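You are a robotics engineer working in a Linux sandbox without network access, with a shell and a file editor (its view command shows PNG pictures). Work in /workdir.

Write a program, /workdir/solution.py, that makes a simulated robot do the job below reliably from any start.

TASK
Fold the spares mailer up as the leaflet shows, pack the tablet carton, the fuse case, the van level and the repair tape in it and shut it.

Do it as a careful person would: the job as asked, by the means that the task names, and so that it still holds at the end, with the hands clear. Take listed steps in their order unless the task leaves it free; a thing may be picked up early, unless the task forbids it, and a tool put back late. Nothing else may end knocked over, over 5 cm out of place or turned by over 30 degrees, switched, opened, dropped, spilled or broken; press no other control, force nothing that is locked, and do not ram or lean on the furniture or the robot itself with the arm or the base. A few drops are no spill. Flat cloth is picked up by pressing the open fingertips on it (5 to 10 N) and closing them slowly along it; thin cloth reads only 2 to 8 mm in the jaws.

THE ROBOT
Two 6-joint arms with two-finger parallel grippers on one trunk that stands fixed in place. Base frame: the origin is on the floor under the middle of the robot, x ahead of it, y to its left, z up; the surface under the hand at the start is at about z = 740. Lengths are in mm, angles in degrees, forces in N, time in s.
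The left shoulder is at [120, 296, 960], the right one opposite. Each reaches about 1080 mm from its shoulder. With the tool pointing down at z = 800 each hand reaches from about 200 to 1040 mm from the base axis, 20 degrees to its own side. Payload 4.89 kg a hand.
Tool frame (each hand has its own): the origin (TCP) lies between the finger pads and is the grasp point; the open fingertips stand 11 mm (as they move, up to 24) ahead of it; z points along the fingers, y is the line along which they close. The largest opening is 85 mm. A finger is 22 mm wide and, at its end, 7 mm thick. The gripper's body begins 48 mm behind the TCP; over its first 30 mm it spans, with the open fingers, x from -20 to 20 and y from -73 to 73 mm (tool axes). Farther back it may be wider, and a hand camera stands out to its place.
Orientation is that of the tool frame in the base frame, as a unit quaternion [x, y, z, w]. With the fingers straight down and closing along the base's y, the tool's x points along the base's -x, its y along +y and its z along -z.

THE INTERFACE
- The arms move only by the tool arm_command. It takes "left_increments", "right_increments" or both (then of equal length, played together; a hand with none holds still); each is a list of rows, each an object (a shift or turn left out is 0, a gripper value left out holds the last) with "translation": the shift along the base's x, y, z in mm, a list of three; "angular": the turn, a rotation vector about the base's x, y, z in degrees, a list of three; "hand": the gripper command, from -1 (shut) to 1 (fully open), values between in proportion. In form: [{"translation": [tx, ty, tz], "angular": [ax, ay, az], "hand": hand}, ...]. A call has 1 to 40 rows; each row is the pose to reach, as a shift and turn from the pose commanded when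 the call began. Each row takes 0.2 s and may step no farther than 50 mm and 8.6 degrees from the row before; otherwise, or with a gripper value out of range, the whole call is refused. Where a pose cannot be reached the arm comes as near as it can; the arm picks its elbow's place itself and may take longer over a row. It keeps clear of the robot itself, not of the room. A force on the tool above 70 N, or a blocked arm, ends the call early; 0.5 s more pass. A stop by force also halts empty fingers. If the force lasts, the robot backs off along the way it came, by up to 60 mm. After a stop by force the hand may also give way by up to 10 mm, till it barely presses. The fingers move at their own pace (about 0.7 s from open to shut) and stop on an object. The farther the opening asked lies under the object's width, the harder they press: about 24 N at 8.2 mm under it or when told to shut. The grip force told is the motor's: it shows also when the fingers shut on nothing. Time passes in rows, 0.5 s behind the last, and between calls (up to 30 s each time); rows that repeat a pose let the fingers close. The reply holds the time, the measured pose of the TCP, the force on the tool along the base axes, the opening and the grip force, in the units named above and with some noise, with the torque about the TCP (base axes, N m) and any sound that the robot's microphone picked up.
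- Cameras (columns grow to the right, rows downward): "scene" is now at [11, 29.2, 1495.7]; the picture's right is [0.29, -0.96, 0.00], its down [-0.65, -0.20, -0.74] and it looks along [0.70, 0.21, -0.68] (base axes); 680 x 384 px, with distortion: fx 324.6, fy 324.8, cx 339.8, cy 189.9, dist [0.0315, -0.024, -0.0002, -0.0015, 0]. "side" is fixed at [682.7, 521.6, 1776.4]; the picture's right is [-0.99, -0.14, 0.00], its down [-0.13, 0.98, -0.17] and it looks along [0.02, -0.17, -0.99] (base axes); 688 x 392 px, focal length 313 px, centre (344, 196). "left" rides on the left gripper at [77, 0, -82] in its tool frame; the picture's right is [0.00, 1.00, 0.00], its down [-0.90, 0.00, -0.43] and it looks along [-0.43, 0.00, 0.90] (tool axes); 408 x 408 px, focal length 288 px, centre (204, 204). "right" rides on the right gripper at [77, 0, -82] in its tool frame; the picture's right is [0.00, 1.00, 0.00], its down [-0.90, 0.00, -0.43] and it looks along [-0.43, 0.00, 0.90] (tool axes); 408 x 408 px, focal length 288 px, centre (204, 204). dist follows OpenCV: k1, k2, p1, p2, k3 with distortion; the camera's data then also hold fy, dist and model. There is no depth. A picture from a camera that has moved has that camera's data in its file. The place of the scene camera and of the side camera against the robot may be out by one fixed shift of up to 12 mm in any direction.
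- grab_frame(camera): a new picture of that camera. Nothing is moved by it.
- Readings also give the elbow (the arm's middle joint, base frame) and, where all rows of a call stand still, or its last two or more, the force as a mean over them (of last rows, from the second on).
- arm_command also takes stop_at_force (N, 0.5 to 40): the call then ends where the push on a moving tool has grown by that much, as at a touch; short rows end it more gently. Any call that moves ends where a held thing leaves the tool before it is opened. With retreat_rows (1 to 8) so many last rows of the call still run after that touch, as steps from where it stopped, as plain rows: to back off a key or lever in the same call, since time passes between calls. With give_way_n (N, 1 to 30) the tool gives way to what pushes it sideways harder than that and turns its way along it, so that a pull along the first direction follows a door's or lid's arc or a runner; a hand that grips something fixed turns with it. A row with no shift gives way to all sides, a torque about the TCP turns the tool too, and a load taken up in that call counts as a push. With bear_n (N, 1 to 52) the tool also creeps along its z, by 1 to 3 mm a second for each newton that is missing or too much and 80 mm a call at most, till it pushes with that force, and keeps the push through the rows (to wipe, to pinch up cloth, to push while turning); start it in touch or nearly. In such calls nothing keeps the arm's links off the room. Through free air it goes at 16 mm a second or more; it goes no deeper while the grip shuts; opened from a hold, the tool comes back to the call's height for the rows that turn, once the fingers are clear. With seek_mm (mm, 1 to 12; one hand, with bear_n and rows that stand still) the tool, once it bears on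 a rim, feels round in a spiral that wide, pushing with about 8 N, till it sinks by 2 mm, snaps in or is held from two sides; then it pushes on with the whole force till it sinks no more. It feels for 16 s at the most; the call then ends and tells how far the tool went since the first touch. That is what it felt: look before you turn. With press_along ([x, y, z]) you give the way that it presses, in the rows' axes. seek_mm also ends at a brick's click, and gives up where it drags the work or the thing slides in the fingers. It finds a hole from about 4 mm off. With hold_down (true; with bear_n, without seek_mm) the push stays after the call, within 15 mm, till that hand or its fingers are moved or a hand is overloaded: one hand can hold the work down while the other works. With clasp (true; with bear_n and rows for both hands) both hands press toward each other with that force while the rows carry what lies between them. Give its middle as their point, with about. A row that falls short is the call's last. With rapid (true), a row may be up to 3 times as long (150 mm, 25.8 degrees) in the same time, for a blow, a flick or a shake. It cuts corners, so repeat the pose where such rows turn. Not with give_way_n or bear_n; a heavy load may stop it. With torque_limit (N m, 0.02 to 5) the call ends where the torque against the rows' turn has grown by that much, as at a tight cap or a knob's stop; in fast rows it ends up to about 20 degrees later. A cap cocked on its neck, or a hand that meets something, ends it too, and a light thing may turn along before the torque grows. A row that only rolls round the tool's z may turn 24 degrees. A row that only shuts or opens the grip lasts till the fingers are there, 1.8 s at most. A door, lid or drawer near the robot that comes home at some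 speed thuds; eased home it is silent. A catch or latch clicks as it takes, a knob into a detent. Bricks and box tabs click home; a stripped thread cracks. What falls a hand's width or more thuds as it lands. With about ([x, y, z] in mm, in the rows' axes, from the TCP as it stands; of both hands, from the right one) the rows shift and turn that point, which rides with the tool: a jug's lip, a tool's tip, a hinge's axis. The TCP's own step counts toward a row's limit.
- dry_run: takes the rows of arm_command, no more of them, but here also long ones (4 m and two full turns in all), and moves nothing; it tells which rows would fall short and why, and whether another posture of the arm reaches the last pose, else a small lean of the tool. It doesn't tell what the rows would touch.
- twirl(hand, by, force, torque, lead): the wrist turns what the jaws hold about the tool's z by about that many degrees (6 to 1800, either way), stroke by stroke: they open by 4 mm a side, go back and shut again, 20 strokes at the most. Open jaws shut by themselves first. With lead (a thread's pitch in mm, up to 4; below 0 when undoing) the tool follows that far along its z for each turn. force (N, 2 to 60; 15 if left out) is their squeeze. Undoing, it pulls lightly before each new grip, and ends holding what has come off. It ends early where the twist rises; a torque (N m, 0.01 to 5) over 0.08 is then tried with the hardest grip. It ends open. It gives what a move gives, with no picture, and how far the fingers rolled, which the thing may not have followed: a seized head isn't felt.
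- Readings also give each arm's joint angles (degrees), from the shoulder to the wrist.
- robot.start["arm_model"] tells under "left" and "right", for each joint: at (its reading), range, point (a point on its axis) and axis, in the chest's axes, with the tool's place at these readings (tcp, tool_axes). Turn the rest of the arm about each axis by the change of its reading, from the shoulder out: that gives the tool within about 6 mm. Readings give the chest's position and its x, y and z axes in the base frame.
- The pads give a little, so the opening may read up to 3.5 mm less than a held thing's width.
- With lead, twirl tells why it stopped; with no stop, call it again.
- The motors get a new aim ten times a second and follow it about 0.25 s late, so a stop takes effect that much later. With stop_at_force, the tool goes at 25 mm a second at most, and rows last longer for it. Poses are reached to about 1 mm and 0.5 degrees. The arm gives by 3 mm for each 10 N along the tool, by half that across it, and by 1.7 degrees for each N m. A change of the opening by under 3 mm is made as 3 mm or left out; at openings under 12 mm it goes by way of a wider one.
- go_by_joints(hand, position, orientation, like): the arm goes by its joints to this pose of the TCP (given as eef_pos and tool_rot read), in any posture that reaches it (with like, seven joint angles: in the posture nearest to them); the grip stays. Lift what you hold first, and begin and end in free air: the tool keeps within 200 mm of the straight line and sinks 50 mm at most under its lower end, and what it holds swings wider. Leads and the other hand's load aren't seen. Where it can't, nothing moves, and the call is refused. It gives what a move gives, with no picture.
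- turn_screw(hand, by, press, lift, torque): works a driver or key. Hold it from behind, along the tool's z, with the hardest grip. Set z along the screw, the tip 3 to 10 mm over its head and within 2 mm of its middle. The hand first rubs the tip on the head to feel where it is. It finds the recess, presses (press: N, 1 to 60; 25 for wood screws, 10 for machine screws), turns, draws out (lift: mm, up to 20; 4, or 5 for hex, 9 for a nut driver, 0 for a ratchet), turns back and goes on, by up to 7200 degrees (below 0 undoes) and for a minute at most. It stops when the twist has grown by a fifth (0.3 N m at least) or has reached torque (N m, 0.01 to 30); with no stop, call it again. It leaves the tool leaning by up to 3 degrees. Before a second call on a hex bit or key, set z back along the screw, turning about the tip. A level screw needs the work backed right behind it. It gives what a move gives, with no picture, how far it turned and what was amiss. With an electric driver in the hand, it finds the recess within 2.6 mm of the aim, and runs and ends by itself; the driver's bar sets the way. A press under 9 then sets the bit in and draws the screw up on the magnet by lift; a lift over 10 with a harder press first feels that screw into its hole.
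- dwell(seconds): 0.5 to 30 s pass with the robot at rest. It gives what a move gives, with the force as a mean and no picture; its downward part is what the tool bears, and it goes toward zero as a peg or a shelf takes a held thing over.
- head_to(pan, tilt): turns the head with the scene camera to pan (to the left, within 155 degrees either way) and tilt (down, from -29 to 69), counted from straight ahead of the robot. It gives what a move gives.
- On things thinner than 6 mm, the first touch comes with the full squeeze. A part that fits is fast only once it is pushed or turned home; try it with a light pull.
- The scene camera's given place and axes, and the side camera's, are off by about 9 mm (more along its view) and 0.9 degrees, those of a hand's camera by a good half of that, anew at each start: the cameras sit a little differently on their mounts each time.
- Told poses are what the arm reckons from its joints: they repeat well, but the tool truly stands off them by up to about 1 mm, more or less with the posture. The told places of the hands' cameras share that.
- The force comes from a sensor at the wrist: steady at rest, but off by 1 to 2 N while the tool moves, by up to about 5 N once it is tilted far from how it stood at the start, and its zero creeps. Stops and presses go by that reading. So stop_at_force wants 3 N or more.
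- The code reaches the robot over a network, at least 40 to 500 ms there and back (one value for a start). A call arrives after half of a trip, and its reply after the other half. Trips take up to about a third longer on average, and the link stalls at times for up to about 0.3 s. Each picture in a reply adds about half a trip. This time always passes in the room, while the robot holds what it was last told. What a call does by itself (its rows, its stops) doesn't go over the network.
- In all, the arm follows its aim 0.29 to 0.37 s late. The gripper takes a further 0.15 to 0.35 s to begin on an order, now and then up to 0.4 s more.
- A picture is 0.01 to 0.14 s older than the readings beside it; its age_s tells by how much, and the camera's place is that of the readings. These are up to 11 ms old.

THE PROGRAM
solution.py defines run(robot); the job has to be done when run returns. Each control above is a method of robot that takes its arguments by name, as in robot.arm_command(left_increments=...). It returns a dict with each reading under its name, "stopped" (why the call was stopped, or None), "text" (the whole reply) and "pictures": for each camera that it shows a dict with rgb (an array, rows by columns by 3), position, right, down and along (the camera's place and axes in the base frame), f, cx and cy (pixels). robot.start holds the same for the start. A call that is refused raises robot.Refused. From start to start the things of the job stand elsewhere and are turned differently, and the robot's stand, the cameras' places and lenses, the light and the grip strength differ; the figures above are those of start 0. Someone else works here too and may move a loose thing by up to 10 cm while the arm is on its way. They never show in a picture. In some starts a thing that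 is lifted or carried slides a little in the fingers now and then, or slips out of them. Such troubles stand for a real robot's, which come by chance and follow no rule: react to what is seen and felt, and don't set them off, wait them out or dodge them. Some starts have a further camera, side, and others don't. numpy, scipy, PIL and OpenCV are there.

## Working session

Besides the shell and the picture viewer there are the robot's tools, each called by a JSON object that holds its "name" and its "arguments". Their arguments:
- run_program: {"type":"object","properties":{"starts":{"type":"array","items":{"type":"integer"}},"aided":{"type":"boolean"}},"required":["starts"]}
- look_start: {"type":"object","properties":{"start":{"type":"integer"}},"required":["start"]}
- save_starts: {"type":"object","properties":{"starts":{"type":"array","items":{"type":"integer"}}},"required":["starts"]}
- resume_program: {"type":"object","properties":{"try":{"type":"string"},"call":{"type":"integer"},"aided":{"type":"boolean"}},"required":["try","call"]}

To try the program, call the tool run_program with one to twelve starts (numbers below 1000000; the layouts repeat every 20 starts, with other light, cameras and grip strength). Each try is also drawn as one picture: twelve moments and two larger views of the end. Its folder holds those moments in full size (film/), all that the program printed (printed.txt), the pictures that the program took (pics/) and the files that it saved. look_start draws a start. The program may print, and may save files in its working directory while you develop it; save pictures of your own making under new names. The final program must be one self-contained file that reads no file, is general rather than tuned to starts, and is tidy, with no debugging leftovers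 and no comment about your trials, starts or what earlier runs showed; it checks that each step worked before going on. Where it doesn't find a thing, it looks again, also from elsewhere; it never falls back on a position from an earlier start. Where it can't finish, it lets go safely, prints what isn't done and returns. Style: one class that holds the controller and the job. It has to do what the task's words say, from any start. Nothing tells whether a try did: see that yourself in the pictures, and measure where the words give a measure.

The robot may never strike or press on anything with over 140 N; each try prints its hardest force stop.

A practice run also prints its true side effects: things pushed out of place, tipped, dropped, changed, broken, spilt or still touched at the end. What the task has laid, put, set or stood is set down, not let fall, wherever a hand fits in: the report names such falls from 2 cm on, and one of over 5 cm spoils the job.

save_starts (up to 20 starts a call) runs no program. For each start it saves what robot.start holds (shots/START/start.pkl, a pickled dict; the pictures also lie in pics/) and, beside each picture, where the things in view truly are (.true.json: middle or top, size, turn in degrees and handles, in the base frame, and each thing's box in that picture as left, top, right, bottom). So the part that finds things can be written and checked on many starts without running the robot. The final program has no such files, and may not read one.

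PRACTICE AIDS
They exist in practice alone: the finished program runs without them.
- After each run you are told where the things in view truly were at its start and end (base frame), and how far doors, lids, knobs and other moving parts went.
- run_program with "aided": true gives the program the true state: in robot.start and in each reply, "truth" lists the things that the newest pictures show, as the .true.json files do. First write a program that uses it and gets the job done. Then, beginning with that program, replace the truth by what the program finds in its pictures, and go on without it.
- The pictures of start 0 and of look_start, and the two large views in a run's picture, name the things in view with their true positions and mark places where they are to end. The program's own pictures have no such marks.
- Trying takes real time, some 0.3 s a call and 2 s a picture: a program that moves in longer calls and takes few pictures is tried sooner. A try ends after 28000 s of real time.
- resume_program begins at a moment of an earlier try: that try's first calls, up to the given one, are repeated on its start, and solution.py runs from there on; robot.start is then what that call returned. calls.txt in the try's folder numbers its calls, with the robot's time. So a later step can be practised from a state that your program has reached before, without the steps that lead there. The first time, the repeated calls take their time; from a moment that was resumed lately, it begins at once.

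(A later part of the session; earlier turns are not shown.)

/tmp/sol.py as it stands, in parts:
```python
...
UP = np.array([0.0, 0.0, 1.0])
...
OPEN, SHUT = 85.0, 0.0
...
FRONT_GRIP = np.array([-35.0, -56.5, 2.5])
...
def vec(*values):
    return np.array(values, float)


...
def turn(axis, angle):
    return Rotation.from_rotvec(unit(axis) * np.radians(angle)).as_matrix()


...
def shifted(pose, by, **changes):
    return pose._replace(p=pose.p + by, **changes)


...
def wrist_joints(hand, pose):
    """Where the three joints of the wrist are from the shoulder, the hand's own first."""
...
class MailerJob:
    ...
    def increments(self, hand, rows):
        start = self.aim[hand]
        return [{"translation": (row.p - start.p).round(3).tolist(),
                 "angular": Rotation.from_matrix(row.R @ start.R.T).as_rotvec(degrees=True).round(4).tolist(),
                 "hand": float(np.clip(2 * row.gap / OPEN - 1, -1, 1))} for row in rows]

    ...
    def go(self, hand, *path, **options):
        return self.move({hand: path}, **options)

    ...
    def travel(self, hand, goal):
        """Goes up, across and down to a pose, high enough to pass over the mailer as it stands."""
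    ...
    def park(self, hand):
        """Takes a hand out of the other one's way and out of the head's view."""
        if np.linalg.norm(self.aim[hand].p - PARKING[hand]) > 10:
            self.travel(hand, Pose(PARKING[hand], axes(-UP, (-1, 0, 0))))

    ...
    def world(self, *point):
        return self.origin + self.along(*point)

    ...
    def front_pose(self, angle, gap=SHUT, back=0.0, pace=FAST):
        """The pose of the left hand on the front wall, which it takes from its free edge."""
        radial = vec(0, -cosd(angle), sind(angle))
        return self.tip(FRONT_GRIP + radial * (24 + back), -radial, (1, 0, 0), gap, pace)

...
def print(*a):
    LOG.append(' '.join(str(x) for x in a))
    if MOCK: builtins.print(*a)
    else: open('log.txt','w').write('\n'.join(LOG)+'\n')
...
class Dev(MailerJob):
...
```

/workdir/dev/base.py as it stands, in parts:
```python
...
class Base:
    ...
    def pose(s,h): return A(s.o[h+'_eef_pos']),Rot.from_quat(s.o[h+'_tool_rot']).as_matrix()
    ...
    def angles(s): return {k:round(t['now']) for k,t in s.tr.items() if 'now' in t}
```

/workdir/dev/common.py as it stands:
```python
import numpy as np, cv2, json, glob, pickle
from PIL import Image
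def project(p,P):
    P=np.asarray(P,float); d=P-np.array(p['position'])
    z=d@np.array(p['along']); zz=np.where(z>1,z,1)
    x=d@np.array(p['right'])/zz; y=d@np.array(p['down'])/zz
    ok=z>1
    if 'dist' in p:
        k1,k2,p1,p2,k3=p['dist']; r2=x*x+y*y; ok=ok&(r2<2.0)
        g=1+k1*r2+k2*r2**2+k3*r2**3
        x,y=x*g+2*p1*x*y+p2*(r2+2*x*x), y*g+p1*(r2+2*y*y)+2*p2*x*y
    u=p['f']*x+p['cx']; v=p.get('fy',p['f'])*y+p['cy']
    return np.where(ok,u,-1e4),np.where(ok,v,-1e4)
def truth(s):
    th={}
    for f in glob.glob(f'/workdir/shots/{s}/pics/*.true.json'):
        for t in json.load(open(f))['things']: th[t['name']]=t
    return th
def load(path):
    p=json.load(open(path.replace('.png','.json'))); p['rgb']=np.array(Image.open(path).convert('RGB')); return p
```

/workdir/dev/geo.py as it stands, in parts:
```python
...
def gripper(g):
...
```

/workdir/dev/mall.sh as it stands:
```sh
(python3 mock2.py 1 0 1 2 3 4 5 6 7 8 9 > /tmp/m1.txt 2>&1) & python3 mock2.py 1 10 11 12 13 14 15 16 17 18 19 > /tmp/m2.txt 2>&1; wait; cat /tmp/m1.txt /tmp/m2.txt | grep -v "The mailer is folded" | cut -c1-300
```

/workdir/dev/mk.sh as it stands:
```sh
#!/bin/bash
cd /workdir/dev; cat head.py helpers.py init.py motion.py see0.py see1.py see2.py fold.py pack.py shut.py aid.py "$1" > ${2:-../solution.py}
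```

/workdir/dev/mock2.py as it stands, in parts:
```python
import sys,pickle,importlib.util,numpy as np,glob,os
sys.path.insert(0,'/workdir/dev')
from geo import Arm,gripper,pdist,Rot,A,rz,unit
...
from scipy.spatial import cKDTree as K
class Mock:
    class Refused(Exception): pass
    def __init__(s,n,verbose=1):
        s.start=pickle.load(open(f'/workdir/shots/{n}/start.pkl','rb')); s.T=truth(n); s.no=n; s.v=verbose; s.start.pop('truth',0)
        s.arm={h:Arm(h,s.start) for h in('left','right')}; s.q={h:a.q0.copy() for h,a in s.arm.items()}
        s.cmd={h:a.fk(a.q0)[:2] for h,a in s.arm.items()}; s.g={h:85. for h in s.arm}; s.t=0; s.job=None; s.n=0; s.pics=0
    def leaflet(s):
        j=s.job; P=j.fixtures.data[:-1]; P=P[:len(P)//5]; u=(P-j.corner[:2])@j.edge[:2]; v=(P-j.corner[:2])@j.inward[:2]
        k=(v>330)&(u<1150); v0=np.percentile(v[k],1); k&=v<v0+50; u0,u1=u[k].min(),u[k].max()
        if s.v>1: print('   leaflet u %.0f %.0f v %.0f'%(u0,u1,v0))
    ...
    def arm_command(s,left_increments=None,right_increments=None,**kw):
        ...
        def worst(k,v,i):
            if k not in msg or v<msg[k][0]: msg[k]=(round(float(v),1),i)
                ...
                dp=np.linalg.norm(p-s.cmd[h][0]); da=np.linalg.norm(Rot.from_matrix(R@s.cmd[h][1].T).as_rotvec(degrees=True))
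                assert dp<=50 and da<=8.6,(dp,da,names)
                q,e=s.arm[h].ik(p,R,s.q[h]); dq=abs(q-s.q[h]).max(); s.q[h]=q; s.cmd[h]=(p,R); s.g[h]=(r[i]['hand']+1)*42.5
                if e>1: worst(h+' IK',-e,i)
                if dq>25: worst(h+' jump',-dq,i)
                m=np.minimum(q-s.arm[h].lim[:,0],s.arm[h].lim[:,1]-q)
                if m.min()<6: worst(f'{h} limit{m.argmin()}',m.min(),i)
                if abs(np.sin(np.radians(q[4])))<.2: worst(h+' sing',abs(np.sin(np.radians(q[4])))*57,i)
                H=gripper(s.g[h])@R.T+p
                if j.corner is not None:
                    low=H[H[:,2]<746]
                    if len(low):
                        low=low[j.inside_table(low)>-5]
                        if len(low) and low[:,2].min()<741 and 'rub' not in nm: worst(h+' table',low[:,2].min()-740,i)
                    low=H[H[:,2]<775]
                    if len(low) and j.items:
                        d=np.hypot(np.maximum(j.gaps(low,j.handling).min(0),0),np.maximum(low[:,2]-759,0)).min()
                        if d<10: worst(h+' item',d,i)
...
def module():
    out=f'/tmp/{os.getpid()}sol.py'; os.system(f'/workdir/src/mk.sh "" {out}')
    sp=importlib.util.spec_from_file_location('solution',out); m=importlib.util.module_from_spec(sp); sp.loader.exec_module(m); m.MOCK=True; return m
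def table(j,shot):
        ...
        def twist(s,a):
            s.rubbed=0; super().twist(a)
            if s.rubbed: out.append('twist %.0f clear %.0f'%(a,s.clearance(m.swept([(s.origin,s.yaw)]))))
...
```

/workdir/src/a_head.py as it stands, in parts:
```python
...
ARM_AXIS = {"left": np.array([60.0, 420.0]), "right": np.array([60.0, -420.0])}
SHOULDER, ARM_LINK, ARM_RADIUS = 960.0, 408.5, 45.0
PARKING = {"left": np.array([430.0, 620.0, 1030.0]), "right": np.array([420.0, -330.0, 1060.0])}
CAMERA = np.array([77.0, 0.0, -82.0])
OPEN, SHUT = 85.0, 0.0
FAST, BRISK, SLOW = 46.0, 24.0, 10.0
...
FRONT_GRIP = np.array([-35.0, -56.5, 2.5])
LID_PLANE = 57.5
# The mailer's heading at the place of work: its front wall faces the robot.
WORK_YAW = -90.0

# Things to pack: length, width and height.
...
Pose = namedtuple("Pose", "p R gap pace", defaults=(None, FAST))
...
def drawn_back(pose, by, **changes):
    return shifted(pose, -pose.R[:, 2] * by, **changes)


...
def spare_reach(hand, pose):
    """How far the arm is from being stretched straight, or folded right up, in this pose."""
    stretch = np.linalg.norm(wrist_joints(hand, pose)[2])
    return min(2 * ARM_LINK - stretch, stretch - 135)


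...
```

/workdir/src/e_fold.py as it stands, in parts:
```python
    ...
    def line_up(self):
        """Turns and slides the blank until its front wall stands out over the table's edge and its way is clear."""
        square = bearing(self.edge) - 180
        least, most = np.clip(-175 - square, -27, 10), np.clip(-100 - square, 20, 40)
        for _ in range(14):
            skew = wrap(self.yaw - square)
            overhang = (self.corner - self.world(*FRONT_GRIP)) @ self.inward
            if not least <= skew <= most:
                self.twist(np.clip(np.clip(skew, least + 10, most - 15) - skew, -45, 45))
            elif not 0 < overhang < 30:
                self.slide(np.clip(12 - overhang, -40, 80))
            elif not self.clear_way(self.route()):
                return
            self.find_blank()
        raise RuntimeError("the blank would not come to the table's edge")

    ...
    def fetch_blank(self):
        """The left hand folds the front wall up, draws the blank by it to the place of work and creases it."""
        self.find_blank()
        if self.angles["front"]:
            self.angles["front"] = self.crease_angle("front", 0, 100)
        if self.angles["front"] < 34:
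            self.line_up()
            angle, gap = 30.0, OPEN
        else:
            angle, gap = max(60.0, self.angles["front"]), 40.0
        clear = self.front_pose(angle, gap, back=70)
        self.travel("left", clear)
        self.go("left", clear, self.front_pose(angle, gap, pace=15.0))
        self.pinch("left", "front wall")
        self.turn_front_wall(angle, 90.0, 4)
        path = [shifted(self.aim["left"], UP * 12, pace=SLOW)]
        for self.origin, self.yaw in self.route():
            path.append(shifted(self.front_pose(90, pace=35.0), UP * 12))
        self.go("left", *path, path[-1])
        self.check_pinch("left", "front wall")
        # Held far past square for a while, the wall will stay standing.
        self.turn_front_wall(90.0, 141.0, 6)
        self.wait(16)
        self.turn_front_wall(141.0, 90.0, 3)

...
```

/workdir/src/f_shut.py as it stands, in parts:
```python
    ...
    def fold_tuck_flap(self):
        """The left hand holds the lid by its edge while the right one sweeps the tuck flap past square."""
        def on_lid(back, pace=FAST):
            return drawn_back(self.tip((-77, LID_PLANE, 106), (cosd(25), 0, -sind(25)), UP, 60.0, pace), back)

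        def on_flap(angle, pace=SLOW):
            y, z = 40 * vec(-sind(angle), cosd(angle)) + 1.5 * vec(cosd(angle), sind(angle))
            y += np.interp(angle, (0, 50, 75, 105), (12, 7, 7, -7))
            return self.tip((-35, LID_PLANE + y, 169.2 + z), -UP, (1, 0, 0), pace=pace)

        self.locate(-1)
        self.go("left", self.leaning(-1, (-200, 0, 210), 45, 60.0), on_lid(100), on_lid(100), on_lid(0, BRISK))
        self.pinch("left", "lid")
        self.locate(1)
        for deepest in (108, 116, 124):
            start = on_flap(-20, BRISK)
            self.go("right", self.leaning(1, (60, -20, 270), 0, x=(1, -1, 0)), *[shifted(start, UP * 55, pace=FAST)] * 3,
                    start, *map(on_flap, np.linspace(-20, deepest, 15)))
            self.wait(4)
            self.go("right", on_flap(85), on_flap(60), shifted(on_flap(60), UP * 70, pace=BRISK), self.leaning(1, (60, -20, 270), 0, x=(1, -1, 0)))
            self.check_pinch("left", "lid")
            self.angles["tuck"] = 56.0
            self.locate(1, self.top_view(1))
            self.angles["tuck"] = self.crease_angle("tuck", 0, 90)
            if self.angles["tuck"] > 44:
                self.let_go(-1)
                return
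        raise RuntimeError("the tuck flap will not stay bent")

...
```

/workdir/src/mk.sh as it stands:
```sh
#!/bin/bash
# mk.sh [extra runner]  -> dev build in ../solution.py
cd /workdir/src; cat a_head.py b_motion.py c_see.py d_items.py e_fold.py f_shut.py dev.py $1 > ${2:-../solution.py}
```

View /tmp/m.png

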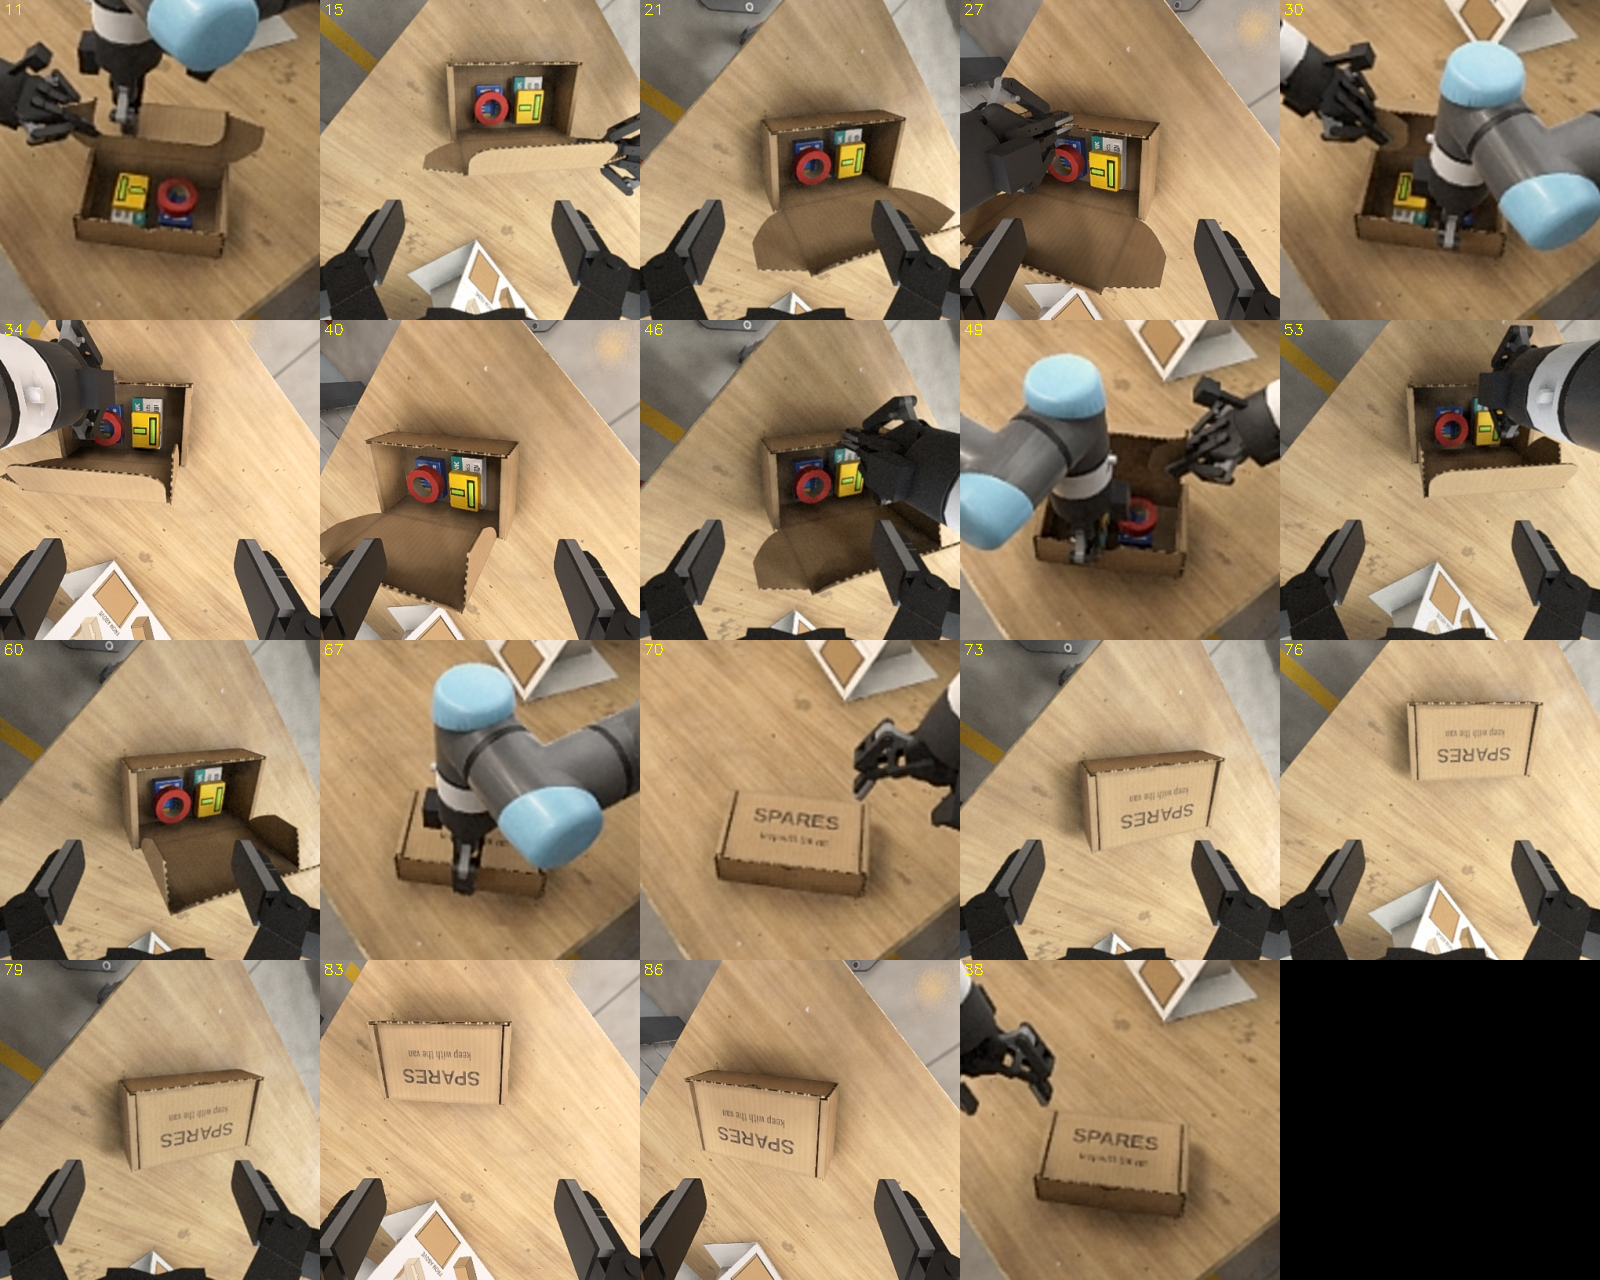

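```bash
cd /workdir; cat > /tmp/r.py <<'E'

def run(robot):
    j=Dev(robot); j.park('right')
    j.origin=vec(640,400,740); j.yaw=-125.; j.travel('left',shifted(j.front_pose(30,OPEN),UP*120))
    first=True
    for gx,gy in ((520,375),(550,405),(583,438),(620,475),(660,515),(540,300),(560,200),(600,380)):
        line=[]
        for yaw in (-165,-155,-145,-135,-125,-115,-105,-95,-85):
            j.yaw=float(yaw); j.origin=vec(gx,gy,742.5)-turn(UP,yaw)@FRONT_GRIP
            for back in (0,45):
                p=j.front_pose(30,OPEN,back)
                o=robot.dry_run(left_increments=j.increments('left',[shifted(p,UP*60),p]))
                if first: print(o.keys(),o['text']); first=False
                w=wrist_joints('left',p)[2]
                print(gx,gy,yaw,back,(w+vec(60,420,960)).round().tolist(),round(np.linalg.norm(w)),o['text'][:150].replace('\n',' '))
E
src/mk.sh /tmp/r.py
```

```text
(no output)
```

{"name": "run_program", "arguments": {"starts": [3]}}

```text
start 3: the program ran to its end; ended at 19 s after 146 calls; force stops 0; side effects: none; picture: runs/027_start3/film.png
truly, at the start (base frame, mm): spares mailer middle [722.0, 257.0, 741.0], turned -96.0 degrees; tablet carton middle [1092.0, 431.0, 749.0], turned -130.0 degrees; spares mailer inside top [726.0, 257.0, 743.0], turned -96.0 degrees; fuse case middle [918.0, 428.0, 749.0], turned -116.0 degrees; van level middle [601.0, 60.0, 748.0], turned -62.0 degrees; repair tape middle [793.0, 46.0, 749.0], turned 62.0 degrees; spares mailer left front ear middle [651.0, 385.0, 741.0], turned to -0.0 degrees (shut 90.0, open 0.0); spares mailer left wall top middle [739.0, 416.0, 741.0], turned to 0.0 degrees (shut 90.0, open 0.0); spares mailer left inner wall middle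 [742.0, 448.0, 741.0], turned to 0.0 degrees (shut 90.0, open 0.0); spares mailer left outer wall middle [735.0, 384.0, 741.0], turned to -0.0 degrees (shut 90.0, open 0.0); spares mailer front wall middle [637.0, 266.0, 741.0], turned to 0.0 degrees (shut 90.0, open 0.0); spares mailer right inner wall middle [701.0, 67.0, 741.0], turned to 0.0 degrees (shut 90.0, open 0.0); spares mailer left back ear middle [818.0, 368.0, 741.0], turned to 0.0 degrees (shut 90.0, open 0.0); spares mailer right wall top middle [705.0, 98.0, 741.0], turned to 0.0 degrees (shut 90.0, open 0.0); spares mailer right front ear middle [625.0, 147.0, 741.0], turned to -0.0 degrees (shut 90.0, open 0.0); spares mailer right outer wall middle [708.0, 131.0, 741.0], turned to -0.0 degrees (shut 90.0, open 0.0)
truly, at the end (base frame, mm): spares mailer middle [722.0, 257.0, 741.0], turned -96.0 degrees; tablet carton middle [1092.0, 431.0, 749.0], turned -130.0 degrees; spares mailer inside top [726.0, 257.0, 743.0], turned -96.0 degrees; fuse case middle [918.0, 428.0, 749.0], turned -116.0 degrees; van level middle [601.0, 60.0, 748.0], turned -62.0 degrees; repair tape middle [793.0, 46.0, 749.0], turned 62.0 degrees; spares mailer left front ear middle [651.0, 385.0, 741.0], turned to -0.0 degrees (shut 90.0, open 0.0); spares mailer left inner wall middle [742.0, 448.0, 741.0], turned to 0.0 degrees (shut 90.0, open 0.0); spares mailer left wall top middle [739.0, 416.0, 741.0], turned to 0.0 degrees (shut 90.0, open 0.0); spares mailer left outer wall middle [735.0, 384.0, 741.0], turned to -0.0 degrees (shut 90.0, open 0.0); spares mailer front wall middle [637.0, 266.0, 741.0], turned to 0.0 degrees (shut 90.0, open 0.0); spares mailer left back ear middle [818.0, 368.0, 741.0],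 turned to 0.0 degrees (shut 90.0, open 0.0); spares mailer back wall middle [807.0, 248.0, 741.0], turned to -0.0 degrees (shut 90.0, open 0.0); spares mailer right front ear middle [625.0, 147.0, 741.0], turned to -0.0 degrees (shut 90.0, open 0.0); spares mailer left lid wing middle [903.0, 347.0, 741.0], turned to 0.0 degrees (shut 90.0, open 0.0); spares mailer right outer wall middle [708.0, 131.0, 741.0], turned to -0.0 degrees (shut 90.0, open 0.0)
truly, parts that move: spares mailer left front ear turns from 90 (shut) to 0 (open) degrees: -0 at the start, -0 to -0 on the way, -0 at the end; spares mailer left wall top turns from 90 (shut) to 0 (open) degrees: 0 at the start, 0 to 0 on the way, 0 at the end; spares mailer left inner wall turns from 90 (shut) to 0 (open) degrees: 0 at the start, 0 to 0 on the way, 0 at the end; spares mailer left outer wall turns from 90 (shut) to 0 (open) degrees: -0 at the start, -0 to -0 on the way, -0 at the end; spares mailer front wall turns from 90 (shut) to 0 (open) degrees: 0 at the start, 0 to 0 on the way, 0 at the end; spares mailer right inner wall turns from 90 (shut) to 0 (open) degrees: 0 at the start, 0 to 0 on the way, 0 at the end; spares mailer left back ear turns from 90 (shut) to 0 (open) degrees: 0 at the start, 0 to 0 on the way, 0 at the end; spares mailer right wall top turns from 90 (shut) to 0 (open) degrees: 0 at the start, 0 to 0 on the way, 0 at the end
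```

```bash
cd /workdir; head -3 runs/027_start3/log.txt | cut -c1-400; tail -n +2 runs/027_start3/log.txt | cut -c1-150 | sed 's/dry run, nothing moved//' | awk 'NR<=148' | sed -e 's/left hand//' | cut -c1-130
```

```text
dict_keys(['stopped', 'text', 'every row is in reach', 'pictures']) every row is in reach
520 375 -165 0 [312.0, 657.0, 951.0] 346 every row is in reach
520 375 -165 45 [302.0, 687.0, 979.0] 360 every row is in reach
520 375 -165 0 [312.0, 657.0, 951.0] 346 every row is in reach
520 375 -165 45 [302.0, 687.0, 979.0] 360 every row is in reach
520 375 -155 0 [263.0, 630.0, 940.0] 293 every row is in reach
520 375 -155 45 [249.0, 656.0, 971.0] 302 every row is in reach
520 375 -145 0 [219.0, 597.0, 924.0] 240 every row is in reach
520 375 -145 45 [200.0, 616.0, 960.0] 241 every row is in reach
520 375 -135 0 [181.0, 561.0, 900.0] 195 every row is in reach
520 375 -135 45 [157.0, 570.0, 944.0] 180 every row is in reach
520 375 -125 0 [154.0, 528.0, 870.0] 169  would fall short: row 1, 2 (row 1: the arm would meet the robot's body; short by 13.0 mm
520 375 -125 45 [122.0, 522.0, 922.0] 126  would fall short: row 1, 2 (row 1: the arm would meet the robot's body; short by 27.0 m
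520 375 -115 0 [139.0, 504.0, 840.0] 167  would fall short: row 1, 2 (row 1: the arm would meet the robot's body; short by 31.0 mm
520 375 -115 45 [97.0, 481.0, 891.0] 99  would fall short: row 1, 2 (row 1: the arm would meet the robot's body; short by 64.0 mm 
520 375 -105 0 [140.0, 489.0, 818.0] 177  would fall short: row 1, 2 (row 1: the arm would meet the robot's body; short by 44.0 mm
520 375 -105 45 [87.0, 457.0, 857.0] 113  would fall short: row 1, 2 (row 1: the arm would meet the robot's body; short by 80.0 mm
520 375 -95 0 [155.0, 476.0, 806.0] 189  would fall short: row 1, 2 (row 1: the arm would meet the robot's body; short by 56.0 mm 
520 375 -95 45 [99.0, 454.0, 833.0] 137  would fall short: row 1, 2 (row 1: the arm would meet the robot's body; short by 89.0 mm 
520 375 -85 0 [183.0, 459.0, 802.0] 204  would fall short: row 1, 2 (row 1: the arm would meet the robot's body; short by 60.0 mm 
520 375 -85 45 [137.0, 450.0, 824.0] 159  would fall short: row 1, 2 (row 1: the arm would meet the robot's body; short by 96.0 mm
550 405 -165 0 [342.0, 687.0, 951.0] 388 every row is in reach
550 405 -165 45 [332.0, 717.0, 978.0] 403 every row is in reach
550 405 -155 0 [293.0, 660.0, 940.0] 336 every row is in reach
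550 405 -155 45 [278.0, 687.0, 970.0] 345 every row is in reach
550 405 -145 0 [249.0, 627.0, 923.0] 283 every row is in reach
550 405 -145 45 [229.0, 648.0, 958.0] 284 every row is in reach
550 405 -135 0 [211.0, 592.0, 899.0] 237 every row is in reach
550 405 -135 45 [186.0, 604.0, 940.0] 224 every row is in reach
550 405 -125 0 [184.0, 560.0, 868.0] 208 every row is in reach
550 405 -125 45 [151.0, 558.0, 915.0] 171 every row is in reach
550 405 -115 0 [170.0, 535.0, 839.0] 200  would fall short: row 2 (row 2: the arm would meet the robot's body; short by 46.0 mm an
550 405 -115 45 [128.0, 519.0, 883.0] 143  would fall short: row 1, 2 (row 1: the arm would meet the robot's body; short by 27.0 m
550 405 -105 0 [169.0, 517.0, 819.0] 203  would fall short: row 1, 2 (row 1: the arm would meet the robot's body; short by 13.0 mm
550 405 -105 45 [119.0, 494.0, 854.0] 142  would fall short: row 1, 2 (row 1: the arm would meet the robot's body; short by 41.0 m
550 405 -95 0 [180.0, 500.0, 807.0] 210  would fall short: row 1, 2 (row 1: the arm would meet the robot's body; short by 20.0 mm 
550 405 -95 45 [128.0, 481.0, 834.0] 156  would fall short: row 1, 2 (row 1: the arm would meet the robot's body; short by 52.0 mm
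550 405 -85 0 [202.0, 480.0, 802.0] 221  would fall short: row 1, 2 (row 1: the arm would meet the robot's body; short by 23.0 mm 
550 405 -85 45 [156.0, 469.0, 825.0] 173  would fall short: row 1, 2 (row 1: the arm would meet the robot's body; short by 56.0 mm
583 438 -165 0 [375.0, 720.0, 951.0] 435 every row is in reach
583 438 -165 45 [365.0, 751.0, 978.0] 450 every row is in reach
583 438 -155 0 [326.0, 693.0, 940.0] 382 every row is in reach
583 438 -155 45 [311.0, 721.0, 969.0] 392 every row is in reach
583 438 -145 0 [282.0, 661.0, 922.0] 330 every row is in reach
583 438 -145 45 [262.0, 683.0, 956.0] 331 every row is in reach
583 438 -135 0 [244.0, 626.0, 897.0] 283 every row is in reach
583 438 -135 45 [218.0, 639.0, 937.0] 272 every row is in reach
583 438 -125 0 [217.0, 595.0, 867.0] 253 every row is in reach
583 438 -125 45 [184.0, 596.0, 910.0] 221 every row is in reach
583 438 -115 0 [203.0, 569.0, 839.0] 240  would fall short: row 2 (row 2: the arm would meet the robot's body; short by 14.0 mm an
583 438 -115 45 [161.0, 559.0, 879.0] 190 every row is in reach
583 438 -105 0 [201.0, 548.0, 819.0] 237  would fall short: row 2 (row 2: the arm would meet the robot's body; short by 37.0 mm an
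583 438 -105 45 [153.0, 532.0, 851.0] 182  would fall short: row 2 (row 2: the arm would meet the robot's body; short by 56.0 mm a
583 438 -95 0 [209.0, 527.0, 808.0] 238  would fall short: row 2 (row 2: the arm would meet the robot's body; short by 44.0 mm and
583 438 -95 45 [160.0, 512.0, 834.0] 185  would fall short: row 1, 2 (row 1: the arm would meet the robot's body; short by 13.0 mm
583 438 -85 0 [228.0, 505.0, 803.0] 245  would fall short: row 2 (row 2: the arm would meet the robot's body; short by 21.0 mm and
583 438 -85 45 [182.0, 493.0, 826.0] 195  would fall short: row 1, 2 (row 1: the arm would meet the robot's body; short by 14.0 mm
620 475 -165 0 [412.0, 756.0, 952.0] 487 every row is in reach
620 475 -165 45 [402.0, 788.0, 978.0] 503 every row is in reach
620 475 -155 0 [363.0, 731.0, 940.0] 435 every row is in reach
620 475 -155 45 [348.0, 759.0, 969.0] 445 every row is in reach
620 475 -145 0 [319.0, 699.0, 922.0] 382 every row is in reach
620 475 -145 45 [298.0, 721.0, 955.0] 384 every row is in reach
620 475 -135 0 [281.0, 664.0, 896.0] 336 every row is in reach
620 475 -135 45 [255.0, 679.0, 934.0] 325 every row is in reach
620 475 -125 0 [254.0, 633.0, 866.0] 303 every row is in reach
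620 475 -125 45 [221.0, 637.0, 906.0] 275 every row is in reach
620 475 -115 0 [240.0, 607.0, 839.0] 287 every row is in reach
620 475 -115 45 [199.0, 601.0, 875.0] 244 every row is in reach
620 475 -105 0 [237.0, 584.0, 820.0] 279 every row is in reach
620 475 -105 45 [191.0, 572.0, 850.0] 229  would fall short: row 2 (row 2: the arm would meet the robot's body; short by 10.0 mm a
620 475 -95 0 [243.0, 560.0, 809.0] 276 every row is in reach
620 475 -95 45 [196.0, 548.0, 835.0] 225  would fall short: row 2 (row 2: the arm would meet the robot's body; short by 26.0 mm an
620 475 -85 0 [259.0, 536.0, 803.0] 279 every row is in reach
620 475 -85 45 [214.0, 524.0, 827.0] 229  would fall short: row 2 (row 2: the arm would meet the robot's body; short by 21.0 mm an
660 515 -165 0 [452.0, 796.0, 952.0] 543 every row is in reach
660 515 -165 45 [442.0, 828.0, 978.0] 559 every row is in reach
660 515 -155 0 [403.0, 771.0, 940.0] 491 every row is in reach
660 515 -155 45 [388.0, 799.0, 968.0] 502 every row is in reach
660 515 -145 0 [359.0, 739.0, 921.0] 439 every row is in reach
660 515 -145 45 [338.0, 763.0, 953.0] 441 every row is in reach
660 515 -135 0 [321.0, 705.0, 895.0] 392 every row is in reach
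660 515 -135 45 [294.0, 721.0, 931.0] 383 every row is in reach
660 515 -125 0 [295.0, 674.0, 865.0] 359 every row is in reach
660 515 -125 45 [261.0, 680.0, 902.0] 334 every row is in reach
660 515 -115 0 [280.0, 647.0, 838.0] 339 every row is in reach
660 515 -115 45 [240.0, 645.0, 872.0] 301 every row is in reach
660 515 -105 0 [277.0, 622.0, 820.0] 328 every row is in reach
660 515 -105 45 [232.0, 615.0, 849.0] 282 every row is in reach
660 515 -95 0 [282.0, 597.0, 809.0] 321 every row is in reach
660 515 -95 45 [236.0, 587.0, 835.0] 273 every row is in reach
660 515 -85 0 [295.0, 571.0, 804.0] 320 every row is in reach
660 515 -85 45 [251.0, 559.0, 827.0] 271 every row is in reach
540 300 -165 0 [332.0, 600.0, 936.0] 327 every row is in reach
540 300 -165 45 [321.0, 629.0, 967.0] 334 every row is in reach
540 300 -155 0 [282.0, 577.0, 917.0] 275 every row is in reach
540 300 -155 45 [266.0, 600.0, 953.0] 273 every row is in reach
540 300 -145 0 [240.0, 550.0, 890.0] 233 every row is in reach
540 300 -145 45 [216.0, 565.0, 933.0] 214 every row is in reach
540 300 -135 0 [211.0, 526.0, 859.0] 210 every row is in reach
540 300 -135 45 [175.0, 529.0, 906.0] 167 every row is in reach
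540 300 -125 0 [195.0, 506.0, 832.0] 205  would fall short: row 2 (row 2: the arm would meet the robot's body; short by 41.0 mm an
540 300 -125 45 [148.0, 499.0, 874.0] 146  would fall short: row 1, 2 (row 1: the arm would meet the robot's body; short by 47.0 m
540 300 -115 0 [193.0, 488.0, 815.0] 209  would fall short: row 1, 2 (row 1: the arm would meet the robot's body; short by 21.0 mm
540 300 -115 45 [139.0, 479.0, 847.0] 150  would fall short: row 1, 2 (row 1: the arm would meet the robot's body; short by 68.0 m
540 300 -105 0 [203.0, 468.0, 805.0] 216  would fall short: row 1, 2 (row 1: the arm would meet the robot's body; short by 40.0 mm
540 300 -105 45 [150.0, 463.0, 831.0] 163  would fall short: row 1, 2 (row 1: the arm would meet the robot's body; short by 83.0 m
540 300 -95 0 [223.0, 441.0, 802.0] 228  would fall short: row 1, 2 (row 1: the arm would meet the robot's body; short by 48.0 mm 
540 300 -95 45 [178.0, 441.0, 824.0] 181  would fall short: row 1, 2 (row 1: the arm would meet the robot's body; short by 93.0 mm
540 300 -85 0 [247.0, 408.0, 801.0] 246 every row is in reach
540 300 -85 45 [212.0, 406.0, 824.0] 205  would fall short: row 1, 2 (row 1: the arm would meet the robot's body; short by 90.0 mm
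560 200 -165 0 [359.0, 528.0, 902.0] 323 every row is in reach
560 200 -165 45 [344.0, 554.0, 940.0] 315 every row is in reach
560 200 -155 0 [317.0, 513.0, 873.0] 288 every row is in reach
560 200 -155 45 [292.0, 533.0, 913.0] 262 every row is in reach
560 200 -145 0 [290.0, 498.0, 844.0] 269 every row is in reach
560 200 -145 45 [252.0, 511.0, 882.0] 226 every row is in reach
560 200 -135 0 [275.0, 480.0, 823.0] 262 every row is in reach
560 200 -135 45 [229.0, 490.0, 855.0] 211 every row is in reach
560 200 -125 0 [269.0, 458.0, 810.0] 260 every row is in reach
560 200 -125 45 [220.0, 468.0, 837.0] 208  would fall short: row 2 (row 2: the arm would meet the robot's body; short by 35.0 mm a
560 200 -115 0 [271.0, 430.0, 804.0] 263 every row is in reach
560 200 -115 45 [224.0, 441.0, 828.0] 212  would fall short: row 2 (row 2: the arm would meet the robot's body; short by 50.0 mm a
560 200 -105 0 [280.0, 397.0, 801.0] 273 every row is in reach
560 200 -105 45 [239.0, 406.0, 824.0] 225 every row is in reach
560 200 -95 0 [293.0, 358.0, 801.0] 289 every row is in reach
560 200 -95 45 [258.0, 361.0, 824.0] 247 every row is in reach
560 200 -85 0 [308.0, 316.0, 804.0] 311 every row is in reach
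560 200 -85 45 [277.0, 313.0, 827.0] 276 every row is in reach
600 380 -165 0 [391.0, 673.0, 943.0] 417 every row is in reach
600 380 -165 45 [381.0, 703.0, 971.0] 429 every row is in reach
600 380 -155 0 [342.0, 649.0, 926.0] 365 every row is in reach
600 380 -155 45 [326.0, 675.0, 959.0] 368 every row is in reach
600 380 -145 0 [298.0, 620.0, 902.0] 316 every row is in reach
600 380 -145 45 [276.0, 639.0, 940.0] 308 every row is in reach
600 380 -135 0 [265.0, 592.0, 873.0] 281 every row is in reach
600 380 -135 45 [234.0, 601.0, 914.0] 255 every row is in reach
600 380 -125 0 [245.0, 567.0, 844.0] 263 every row is in reach
600 380 -125 45 [204.0, 567.0, 883.0] 220 every row is in reach
600 380 -115 0 [237.0, 546.0, 823.0] 257 every row is in reach
600 380 -115 45 [189.0, 539.0, 855.0] 205  would fall short: row 2 (row 2: the arm would meet the robot's body; short by 6.0 mm an
600 380 -105 0 [239.0, 523.0, 810.0] 255 every row is in reach
600 380 -105 45 [189.0, 516.0, 837.0] 202  would fall short: row 2 (row 2: the arm would meet the robot's body; short by 31.0 mm a
600 380 -95 0 [251.0, 499.0, 804.0] 259 every row is in reach
600 380 -95 45 [203.0, 493.0, 827.0] 208  would fall short: row 2 (row 2: the arm would meet the robot's body; short by 54.0 mm an
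600 380 -85 0 [271.0, 470.0, 801.0] 269 every row is in reach
600 380 -85 45 [230.0, 465.0, 824.0] 222 every row is in reach
```

```bash
cd /workdir; python3 - <<'E'
def sub(p,a,b,n=1):
    p='/workdir/'+p; s=open(p).read(); assert s.count(a)>=1,(p,a); open(p,'w').write(s.replace(a,b))
sub('src/a_head.py','''    """How far the arm is from being stretched straight, or folded right up, in this pose."""
    stretch = np.linalg.norm(wrist_joints(hand, pose)[2])
    return min(2 * ARM_LINK - stretch, stretch - 135)
''','''    """How far the arm is from being stretched straight, folded right up or on the robot's own beam in this pose."""
    joint = wrist_joints(hand, pose)[2]
    stretch = np.linalg.norm(joint)
    over_beam = np.linalg.norm(np.maximum(0, vec(ARM_AXIS[hand][0], SHOULDER) + joint[::2] - BEAM_EDGE))
    return min(2 * ARM_LINK - stretch, stretch - 160, over_beam - 63)
''')
sub('src/a_head.py','''SHOULDER, ARM_LINK, ARM_RADIUS = 960.0, 408.5, 45.0
''','''SHOULDER, ARM_LINK, ARM_RADIUS = 960.0, 408.5, 45.0
# The x and z of the upper front edge of the beam that carries both arms.
BEAM_EDGE = np.array([170.0, 800.0])
''')
sub('src/e_fold.py','back=70)','back=45)')
sub('dev/mock2.py','''                H=gripper(s.g[h])@R.T+p
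''','''                sp=MOD[0].spare_reach(h,MOD[0].Pose(p,R))
                if sp<15 and np.linalg.norm(p[:2]-MOD[0].ARM_AXIS[h])<750: worst(h+' BODY',sp,i)
                H=gripper(s.g[h])@R.T+p
''')
sub('dev/mock2.py','class Mock:','MOD=[]\nclass Mock:')
sub('dev/mock2.py','m.MOCK=True; return m','m.MOCK=True; MOD.append(m); return m')
E
cd dev; time bash mall.sh
```

```text
== start 0
      call 71 18 ['travel:428', 'fetch_blank:1122', 'fold_front:1277'] {'left BODY': (7.8, 17)} {}
      call 72 4 ['fetch_blank:1123', 'fold_front:1277', 'fold:1308'] {'left BODY': (7.8, 0)} {}
   vl r0/c0->[ 740 -170], rt r0/c0->[ 680 -270], slide 75 clear 28, route 59 [500  50], tc l43/c79->[680 280] | t 735
== start 1
   vl r0/c0->[ 710 -210], rt r0/c0->[ 730 -300], slide 80 clear 96, route 38 [480  30], fc l37/c43->[660 260], tc l12/c18->[770 200] | t 758
== start 2
   vl r0/c0->[ 720 -200], rt r0/c0->[ 690 -310], slide 79 clear 153, route 42 [500  30], drag l tc, drag l tc, tc l37/c82->[680 260], fc l22/c28->[790 200] | t 788
== start 3
      call 98 17 ['travel:428', 'fetch_blank:1122', 'fold_front:1277'] {'left BODY': (6.9, 14)} {}
      call 99 4 ['fetch_blank:1123', 'fold_front:1277', 'fold:1308'] {'left BODY': (-14.0, 3)} {}
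      call 100 1 ['fetch_blank:1124', 'fold_front:1277', 'fold:1308'] {'left BODY': (-14.0, 0)} {}
      call 101 16 ['turn_front_wall:1098', 'fetch_blank:1125', 'fold_front:1277'] {'left BODY': (-14.0, 0)} {}
   fc l0/c0->[ 680 -180], vl r0/c0->[ 790 -120], rt r0/c0->[ 780 -230], twist -19 clear 24, slide 80 clear 103, slide 37 clear 178, route 58 [500  50], tc l37/c58->[680 280] | t 797
== start 4
      call 123 28 ['fold_ear:1156', 'fold_right_side:1292', 'fold:1311'] {'right leaflet': (13.7, 6)} {}
      call 166 7 ['haul:893', 'stow:1013', 'pack:1035'] {'left BODY': (9.4, 5)} {}
      call 167 1 ['look:489', 'stow:1014', 'pack:1035'] {'left BODY': (9.4, 0)} {}
      call 168 10 ['stow:1017', 'pack:1035'] {'left BODY': (14.8, 0)} {}
   vl l0/c0->[260   0], slide 80 clear 22, route 35 [440 100], tc l43/c49->[800 190], fc l37/c37->[740 -60] | t 749
== start 5
   vl r0/c0->[ 780 -120], slide 80 clear 95, slide 34 clear 125, route 68 [480  90], tc l12/c18->[660 320], fc l43/c64->[830 210] | t 748
== start 6
      call 104 2 ['pick:868', 'set_aside:963', 'bring_nearer:994'] {'right leaflet': (4.1, 1)} {}
      call 105 1 ['look:489', 'pick:869', 'set_aside:963'] {'right leaflet': (4.1, 0)} {}
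      call 106 4 ['pick:873', 'set_aside:963', 'bring_nearer:994'] {'right leaflet': (-9.9, 3)} {}
      call 107 1 ['pick:875', 'set_aside:963', 'bring_nearer:994'] {'right leaflet': (-9.9, 0)} {}
      call 108 3 ['pick:876', 'set_aside:963', 'bring_nearer:994'] {'right leaflet': (-5.4, 0)} {}
      call 109 8 ['haul:893', 'set_aside:966', 'bring_nearer:994'] {'right leaflet': (3.6, 0)} {}
   vl l0/c0->[310  70], rt l0/c0->[320 -50], slide 80 clear 69, route 54 [520  90], drag l tc, tc r22/c58->[810 -80], fc l43/c73->[880 190] | t 816
== start 7
   fc l0/c0->[ 660 -140], vl r0/c0->[ 780 -120], rt r0/c0->[ 660 -260], slide 80 clear 93, slide 25 clear 117, route 59 [480  90], tc l37/c82->[660 320] | t 778
== start 8
   vl r0/c0->[ 710 -210], rt r0/c0->[ 710 -310], slide 80 clear 54, slide 80 clear 104, slide 14 clear 116, route 86 [500  50], tc l22/c22->[680 280], fc l22/c28->[790 220] | t 796
== start 9
      call 102 28 ['fold_ear:1156', 'fold_front:1278', 'fold:1308'] {'right item': (8.4, 8)} {}
      call 116 4 ['pick:873', 'set_aside:963', 'bring_nearer:994'] {'right leaflet': (8.0, 3)} {}
      call 117 1 ['pick:875', 'set_aside:963', 'bring_nearer:994'] {'right leaflet': (8.0, 0)} {}
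      call 118 3 ['pick:876', 'set_aside:963', 'bring_nearer:994'] {'right leaflet': (12.1, 0)} {}
   tc l12/c18->[310  60], vl l0/c0->[320 -60], rt l0/c0->[ 400 -140], twist 39 clear 158, slide 32 clear 170, route 38 [520  80], fc r43/c266->[880 180] | t 793
== start 10
      call 80 18 ['travel:428', 'fetch_blank:1122', 'fold_front:1277'] {'left BODY': (-2.8, 17)} {}
      call 81 4 ['fetch_blank:1123', 'fold_front:1277', 'fold:1308'] {'left BODY': (-2.8, 0)} {}
      call 82 1 ['fetch_blank:1124', 'fold_front:1277', 'fold:1308'] {'left BODY': (14.8, 0)} {}
      call 83 16 ['turn_front_wall:1098', 'fetch_blank:1125', 'fold_front:1277'] {'left BODY': (14.8, 0)} {}
   vl r0/c0->[ 730 -190], slide 80 clear 55, slide 69 clear 65, rt r12/c12->[ 700 -300], route 77 [500  40], fc l12/c12->[680 270], drag l tc, tc l30/c81->[790 210] | t 795
== start 11
      call 71 17 ['travel:428', 'fetch_blank:1122', 'fold_front:1277'] {'left BODY': (6.4, 16)} {}
      call 72 4 ['fetch_blank:1123', 'fold_front:1277', 'fold:1308'] {'left BODY': (6.4, 0)} {}
   vl r0/c0->[ 740 -170], rt r0/c0->[ 690 -270], slide 80 clear 29, route 57 [490  50], tc l0/c0->[670 280], fc l37/c58->[840 170] | t 761
== start 12
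   vl r0/c0->[ 720 -270], slide 80 clear 80, route 44 [540 -40], rt r12/c12->[ 830 -210], fc l30/c36->[730 190], tc l22/c28->[830 130] | t 756
== start 13
      call 90 11 ['travel:428', 'pick:867', 'set_aside:963'] {'left leaflet': (4.0, 10)} {}
      call 91 2 ['pick:868', 'set_aside:963', 'bring_nearer:994'] {'left leaflet': (1.0, 1)} {}
      call 92 1 ['look:489', 'pick:869', 'set_aside:963'] {'left leaflet': (1.0, 0)} {}
      call 93 4 ['pick:873', 'set_aside:963', 'bring_nearer:994'] {'left leaflet': (1.0, 1)} {}
      call 94 1 ['pick:875', 'set_aside:963', 'bring_nearer:994'] {'left leaflet': (0.9, 0)} {}
      call 95 3 ['pick:876', 'set_aside:963', 'bring_nearer:994'] {'left leaflet': (0.6, 2)} {}
      call 96 15 ['haul:893', 'set_aside:966', 'bring_nearer:994'] {'left leaflet': (0.6, 0)} {}
   vl r0/c0->[ 740 -180], rt r0/c0->[ 660 -260], slide 79 clear 79, route 42 [480  80], fc l37/c43->[660 310], tc l37/c67->[680 410] | t 759
== start 14
      call 36 11 ['travel:428', 'pick:867', 'set_aside:963'] {'left limit2': (5.6, 10)} {}
   tc l0/c0->[ 670 -230], vl r0/c0->[ 790 -200], rt r0/c0->[ 750 -290], twist 45 clear 130, twist 40 clear 55, slide 80 clear 219, slide 44 clear 249, route 60 [510  50], fc l43/c79->[690 280] | t 826
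== start 15
   vl r0/c0->[ 720 -200], rt r0/c0->[ 810 -130], slide 80 clear 134, route 57 [500  30], tc l43/c84->[680 260], fc l30/c60->[790 200] | t 765
== start 16
   fc l12/c12->[ 680 -180], vl r0/c0->[ 780 -140], rt r0/c0->[ 760 -250], slide 80 clear 85, slide 47 clear 95, route 68 [500  60], tc l43/c49->[680 290] | t 780
== start 17
   fc l12/c12->[ 680 -170], vl r0/c0->[ 760 -240], rt r0/c0->[ 670 -280], slide 80 clear 99, slide 18 clear 99, route 59 [500  60], tc l22/c22->[680 290] | t 773
== start 18
   vl r0/c0->[ 700 -260], rt r0/c0->[ 800 -200], slide 80 clear 57, slide 80 clear 93, route 79 [510  40], fc l0/c6->[690 270], tc l30/c36->[800 210] | t 772
== start 19
      call 71 18 ['travel:428', 'fetch_blank:1122', 'fold_front:1277'] {'left BODY': (-9.4, 17)} {}
      call 72 4 ['fetch_blank:1123', 'fold_front:1277', 'fold:1308'] {'left BODY': (-9.6, 1)} {}
      call 73 1 ['fetch_blank:1124', 'fold_front:1277', 'fold:1308'] {'left BODY': (7.6, 0)} {}
      call 74 16 ['turn_front_wall:1098', 'fetch_blank:1125', 'fold_front:1277'] {'left BODY': (7.6, 0)} {}
   vl r0/c0->[ 720 -200], rt r0/c0->[ 710 -300], slide 73 clear 51, route 53 [500  60], fc l12/c42->[680 290], tc l22/c28->[790 230] | t 760
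real	0m53.575s
user	1m43.066s
sys	0m0.228s
```

```bash
cd /workdir; python3 - <<'E'
def sub(p,a,b,n=1):
    p='/workdir/'+p; s=open(p).read(); assert s.count(a)>=1,(p,a); open(p,'w').write(s.replace(a,b))
sub('src/e_fold.py','''            overhang = (self.corner - self.world(*FRONT_GRIP)) @ self.inward
            if not least <= skew <= most:
                self.twist(np.clip(np.clip(skew, least + 10, most - 15) - skew, -45, 45))
''','''            overhang = (self.corner - self.world(*FRONT_GRIP)) @ self.inward
            at_edge = [shifted(self.front_pose(FRONT_PITCH, back=back), self.inward * min(0, overhang - 12)) for back in (0, 45)]
            if not least <= skew <= most:
                self.twist(np.clip(np.clip(skew, least + 10, most - 15) - skew, -45, 45))
            elif skew > least + 18 and min(spare_reach("left", pose) for pose in at_edge) < 10:
                self.twist(-15)
''')
sub('src/e_fold.py','''            angle, gap = 30.0, OPEN
        else:
            angle, gap = max(60.0, self.angles["front"]), 40.0
        clear = self.front_pose(angle, gap, back=45)
        self.travel("left", clear)
        self.go("left", clear, self.front_pose(angle, gap, pace=15.0))
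''','''            angle, gap, dip = FRONT_PITCH, OPEN, 8
        else:
            angle, gap, dip = max(60.0, self.angles["front"]), 40.0, 0
        grip = self.front_pose(angle, gap, pace=15.0)
        clear = drawn_back(shifted(grip, -UP * dip), 45)
        self.travel("left", clear._replace(pace=FAST))
        self.go("left", clear, shifted(grip, -UP * dip), grip)
''')
sub('src/a_head.py','''LID_PLANE = 57.5
''','''LID_PLANE = 57.5
# How steeply the hand comes in to take the flat front wall where it stands out over the table's edge.
FRONT_PITCH = 36.0
''')
E
cd dev; python3 mock2.py 1 0 3 10 11 19 4 6 9 14 | cut -c1-250 | grep -v leaflet
```

```text
== start 0
The mailer is folded, packed and shut.
   vl r0/c0->[ 740 -170], rt r0/c0->[ 680 -270], slide 75 clear 28, route 59 [500  50], tc l43/c79->[680 280] | t 734
== start 3
      call 99 5 ['fetch_blank:1129', 'fold_front:1283', 'fold:1314'] {'left BODY': (11.8, 3)} {}
The mailer is folded, packed and shut.
   fc l0/c0->[ 680 -180], vl r0/c0->[ 790 -120], rt r0/c0->[ 780 -230], twist -19 clear 24, slide 80 clear 103, slide 37 clear 178, route 58 [500  50], tc l37/c58->[680 280] | t 797
== start 10
The mailer is folded, packed and shut.
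   vl r0/c0->[ 730 -190], slide 80 clear 55, slide 69 clear 65, rt r12/c12->[ 700 -300], route 77 [500  40], fc l12/c12->[680 270], drag l tc, tc l30/c81->[790 210] | t 795
== start 11
The mailer is folded, packed and shut.
   vl r0/c0->[ 740 -170], rt r0/c0->[ 690 -270], slide 80 clear 29, route 57 [490  50], tc l0/c0->[670 280], fc l37/c58->[840 170] | t 761
== start 19
The mailer is folded, packed and shut.
   vl r0/c0->[ 720 -200], rt r0/c0->[ 710 -300], slide 73 clear 51, route 53 [500  60], fc l12/c42->[680 290], tc l22/c28->[790 230] | t 760
== start 4
      call 166 7 ['haul:895', 'stow:1015', 'pack:1037'] {'left BODY': (9.4, 5)} {}
      call 167 1 ['look:491', 'stow:1016', 'pack:1037'] {'left BODY': (9.4, 0)} {}
      call 168 10 ['stow:1019', 'pack:1037'] {'left BODY': (14.8, 0)} {}
The mailer is folded, packed and shut.
   vl l0/c0->[260   0], slide 80 clear 22, route 35 [440 100], tc l43/c49->[800 190], fc l37/c37->[740 -60] | t 749
== start 6
The mailer is folded, packed and shut.
   vl l0/c0->[310  70], rt l0/c0->[320 -50], slide 80 clear 69, route 54 [520  90], drag l tc, tc r22/c58->[810 -80], fc l43/c73->[880 190] | t 816
== start 9
      call 102 28 ['fold_ear:1162', 'fold_front:1284', 'fold:1314'] {'right item': (8.4, 8)} {}
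The mailer is folded, packed and shut.
   tc l12/c18->[310  60], vl l0/c0->[320 -60], rt l0/c0->[ 400 -140], twist 39 clear 158, slide 32 clear 170, route 38 [520  80], fc r43/c266->[880 180] | t 793
== start 14
      call 36 11 ['travel:430', 'pick:869', 'set_aside:965'] {'left limit2': (5.6, 10)} {}
The mailer is folded, packed and shut.
   tc l0/c0->[ 670 -230], vl r0/c0->[ 790 -200], rt r0/c0->[ 750 -290], twist 45 clear 130, twist 40 clear 55, slide 80 clear 219, slide 44 clear 249, route 60 [510  50], fc l43/c79->[690 280] | t 826
```

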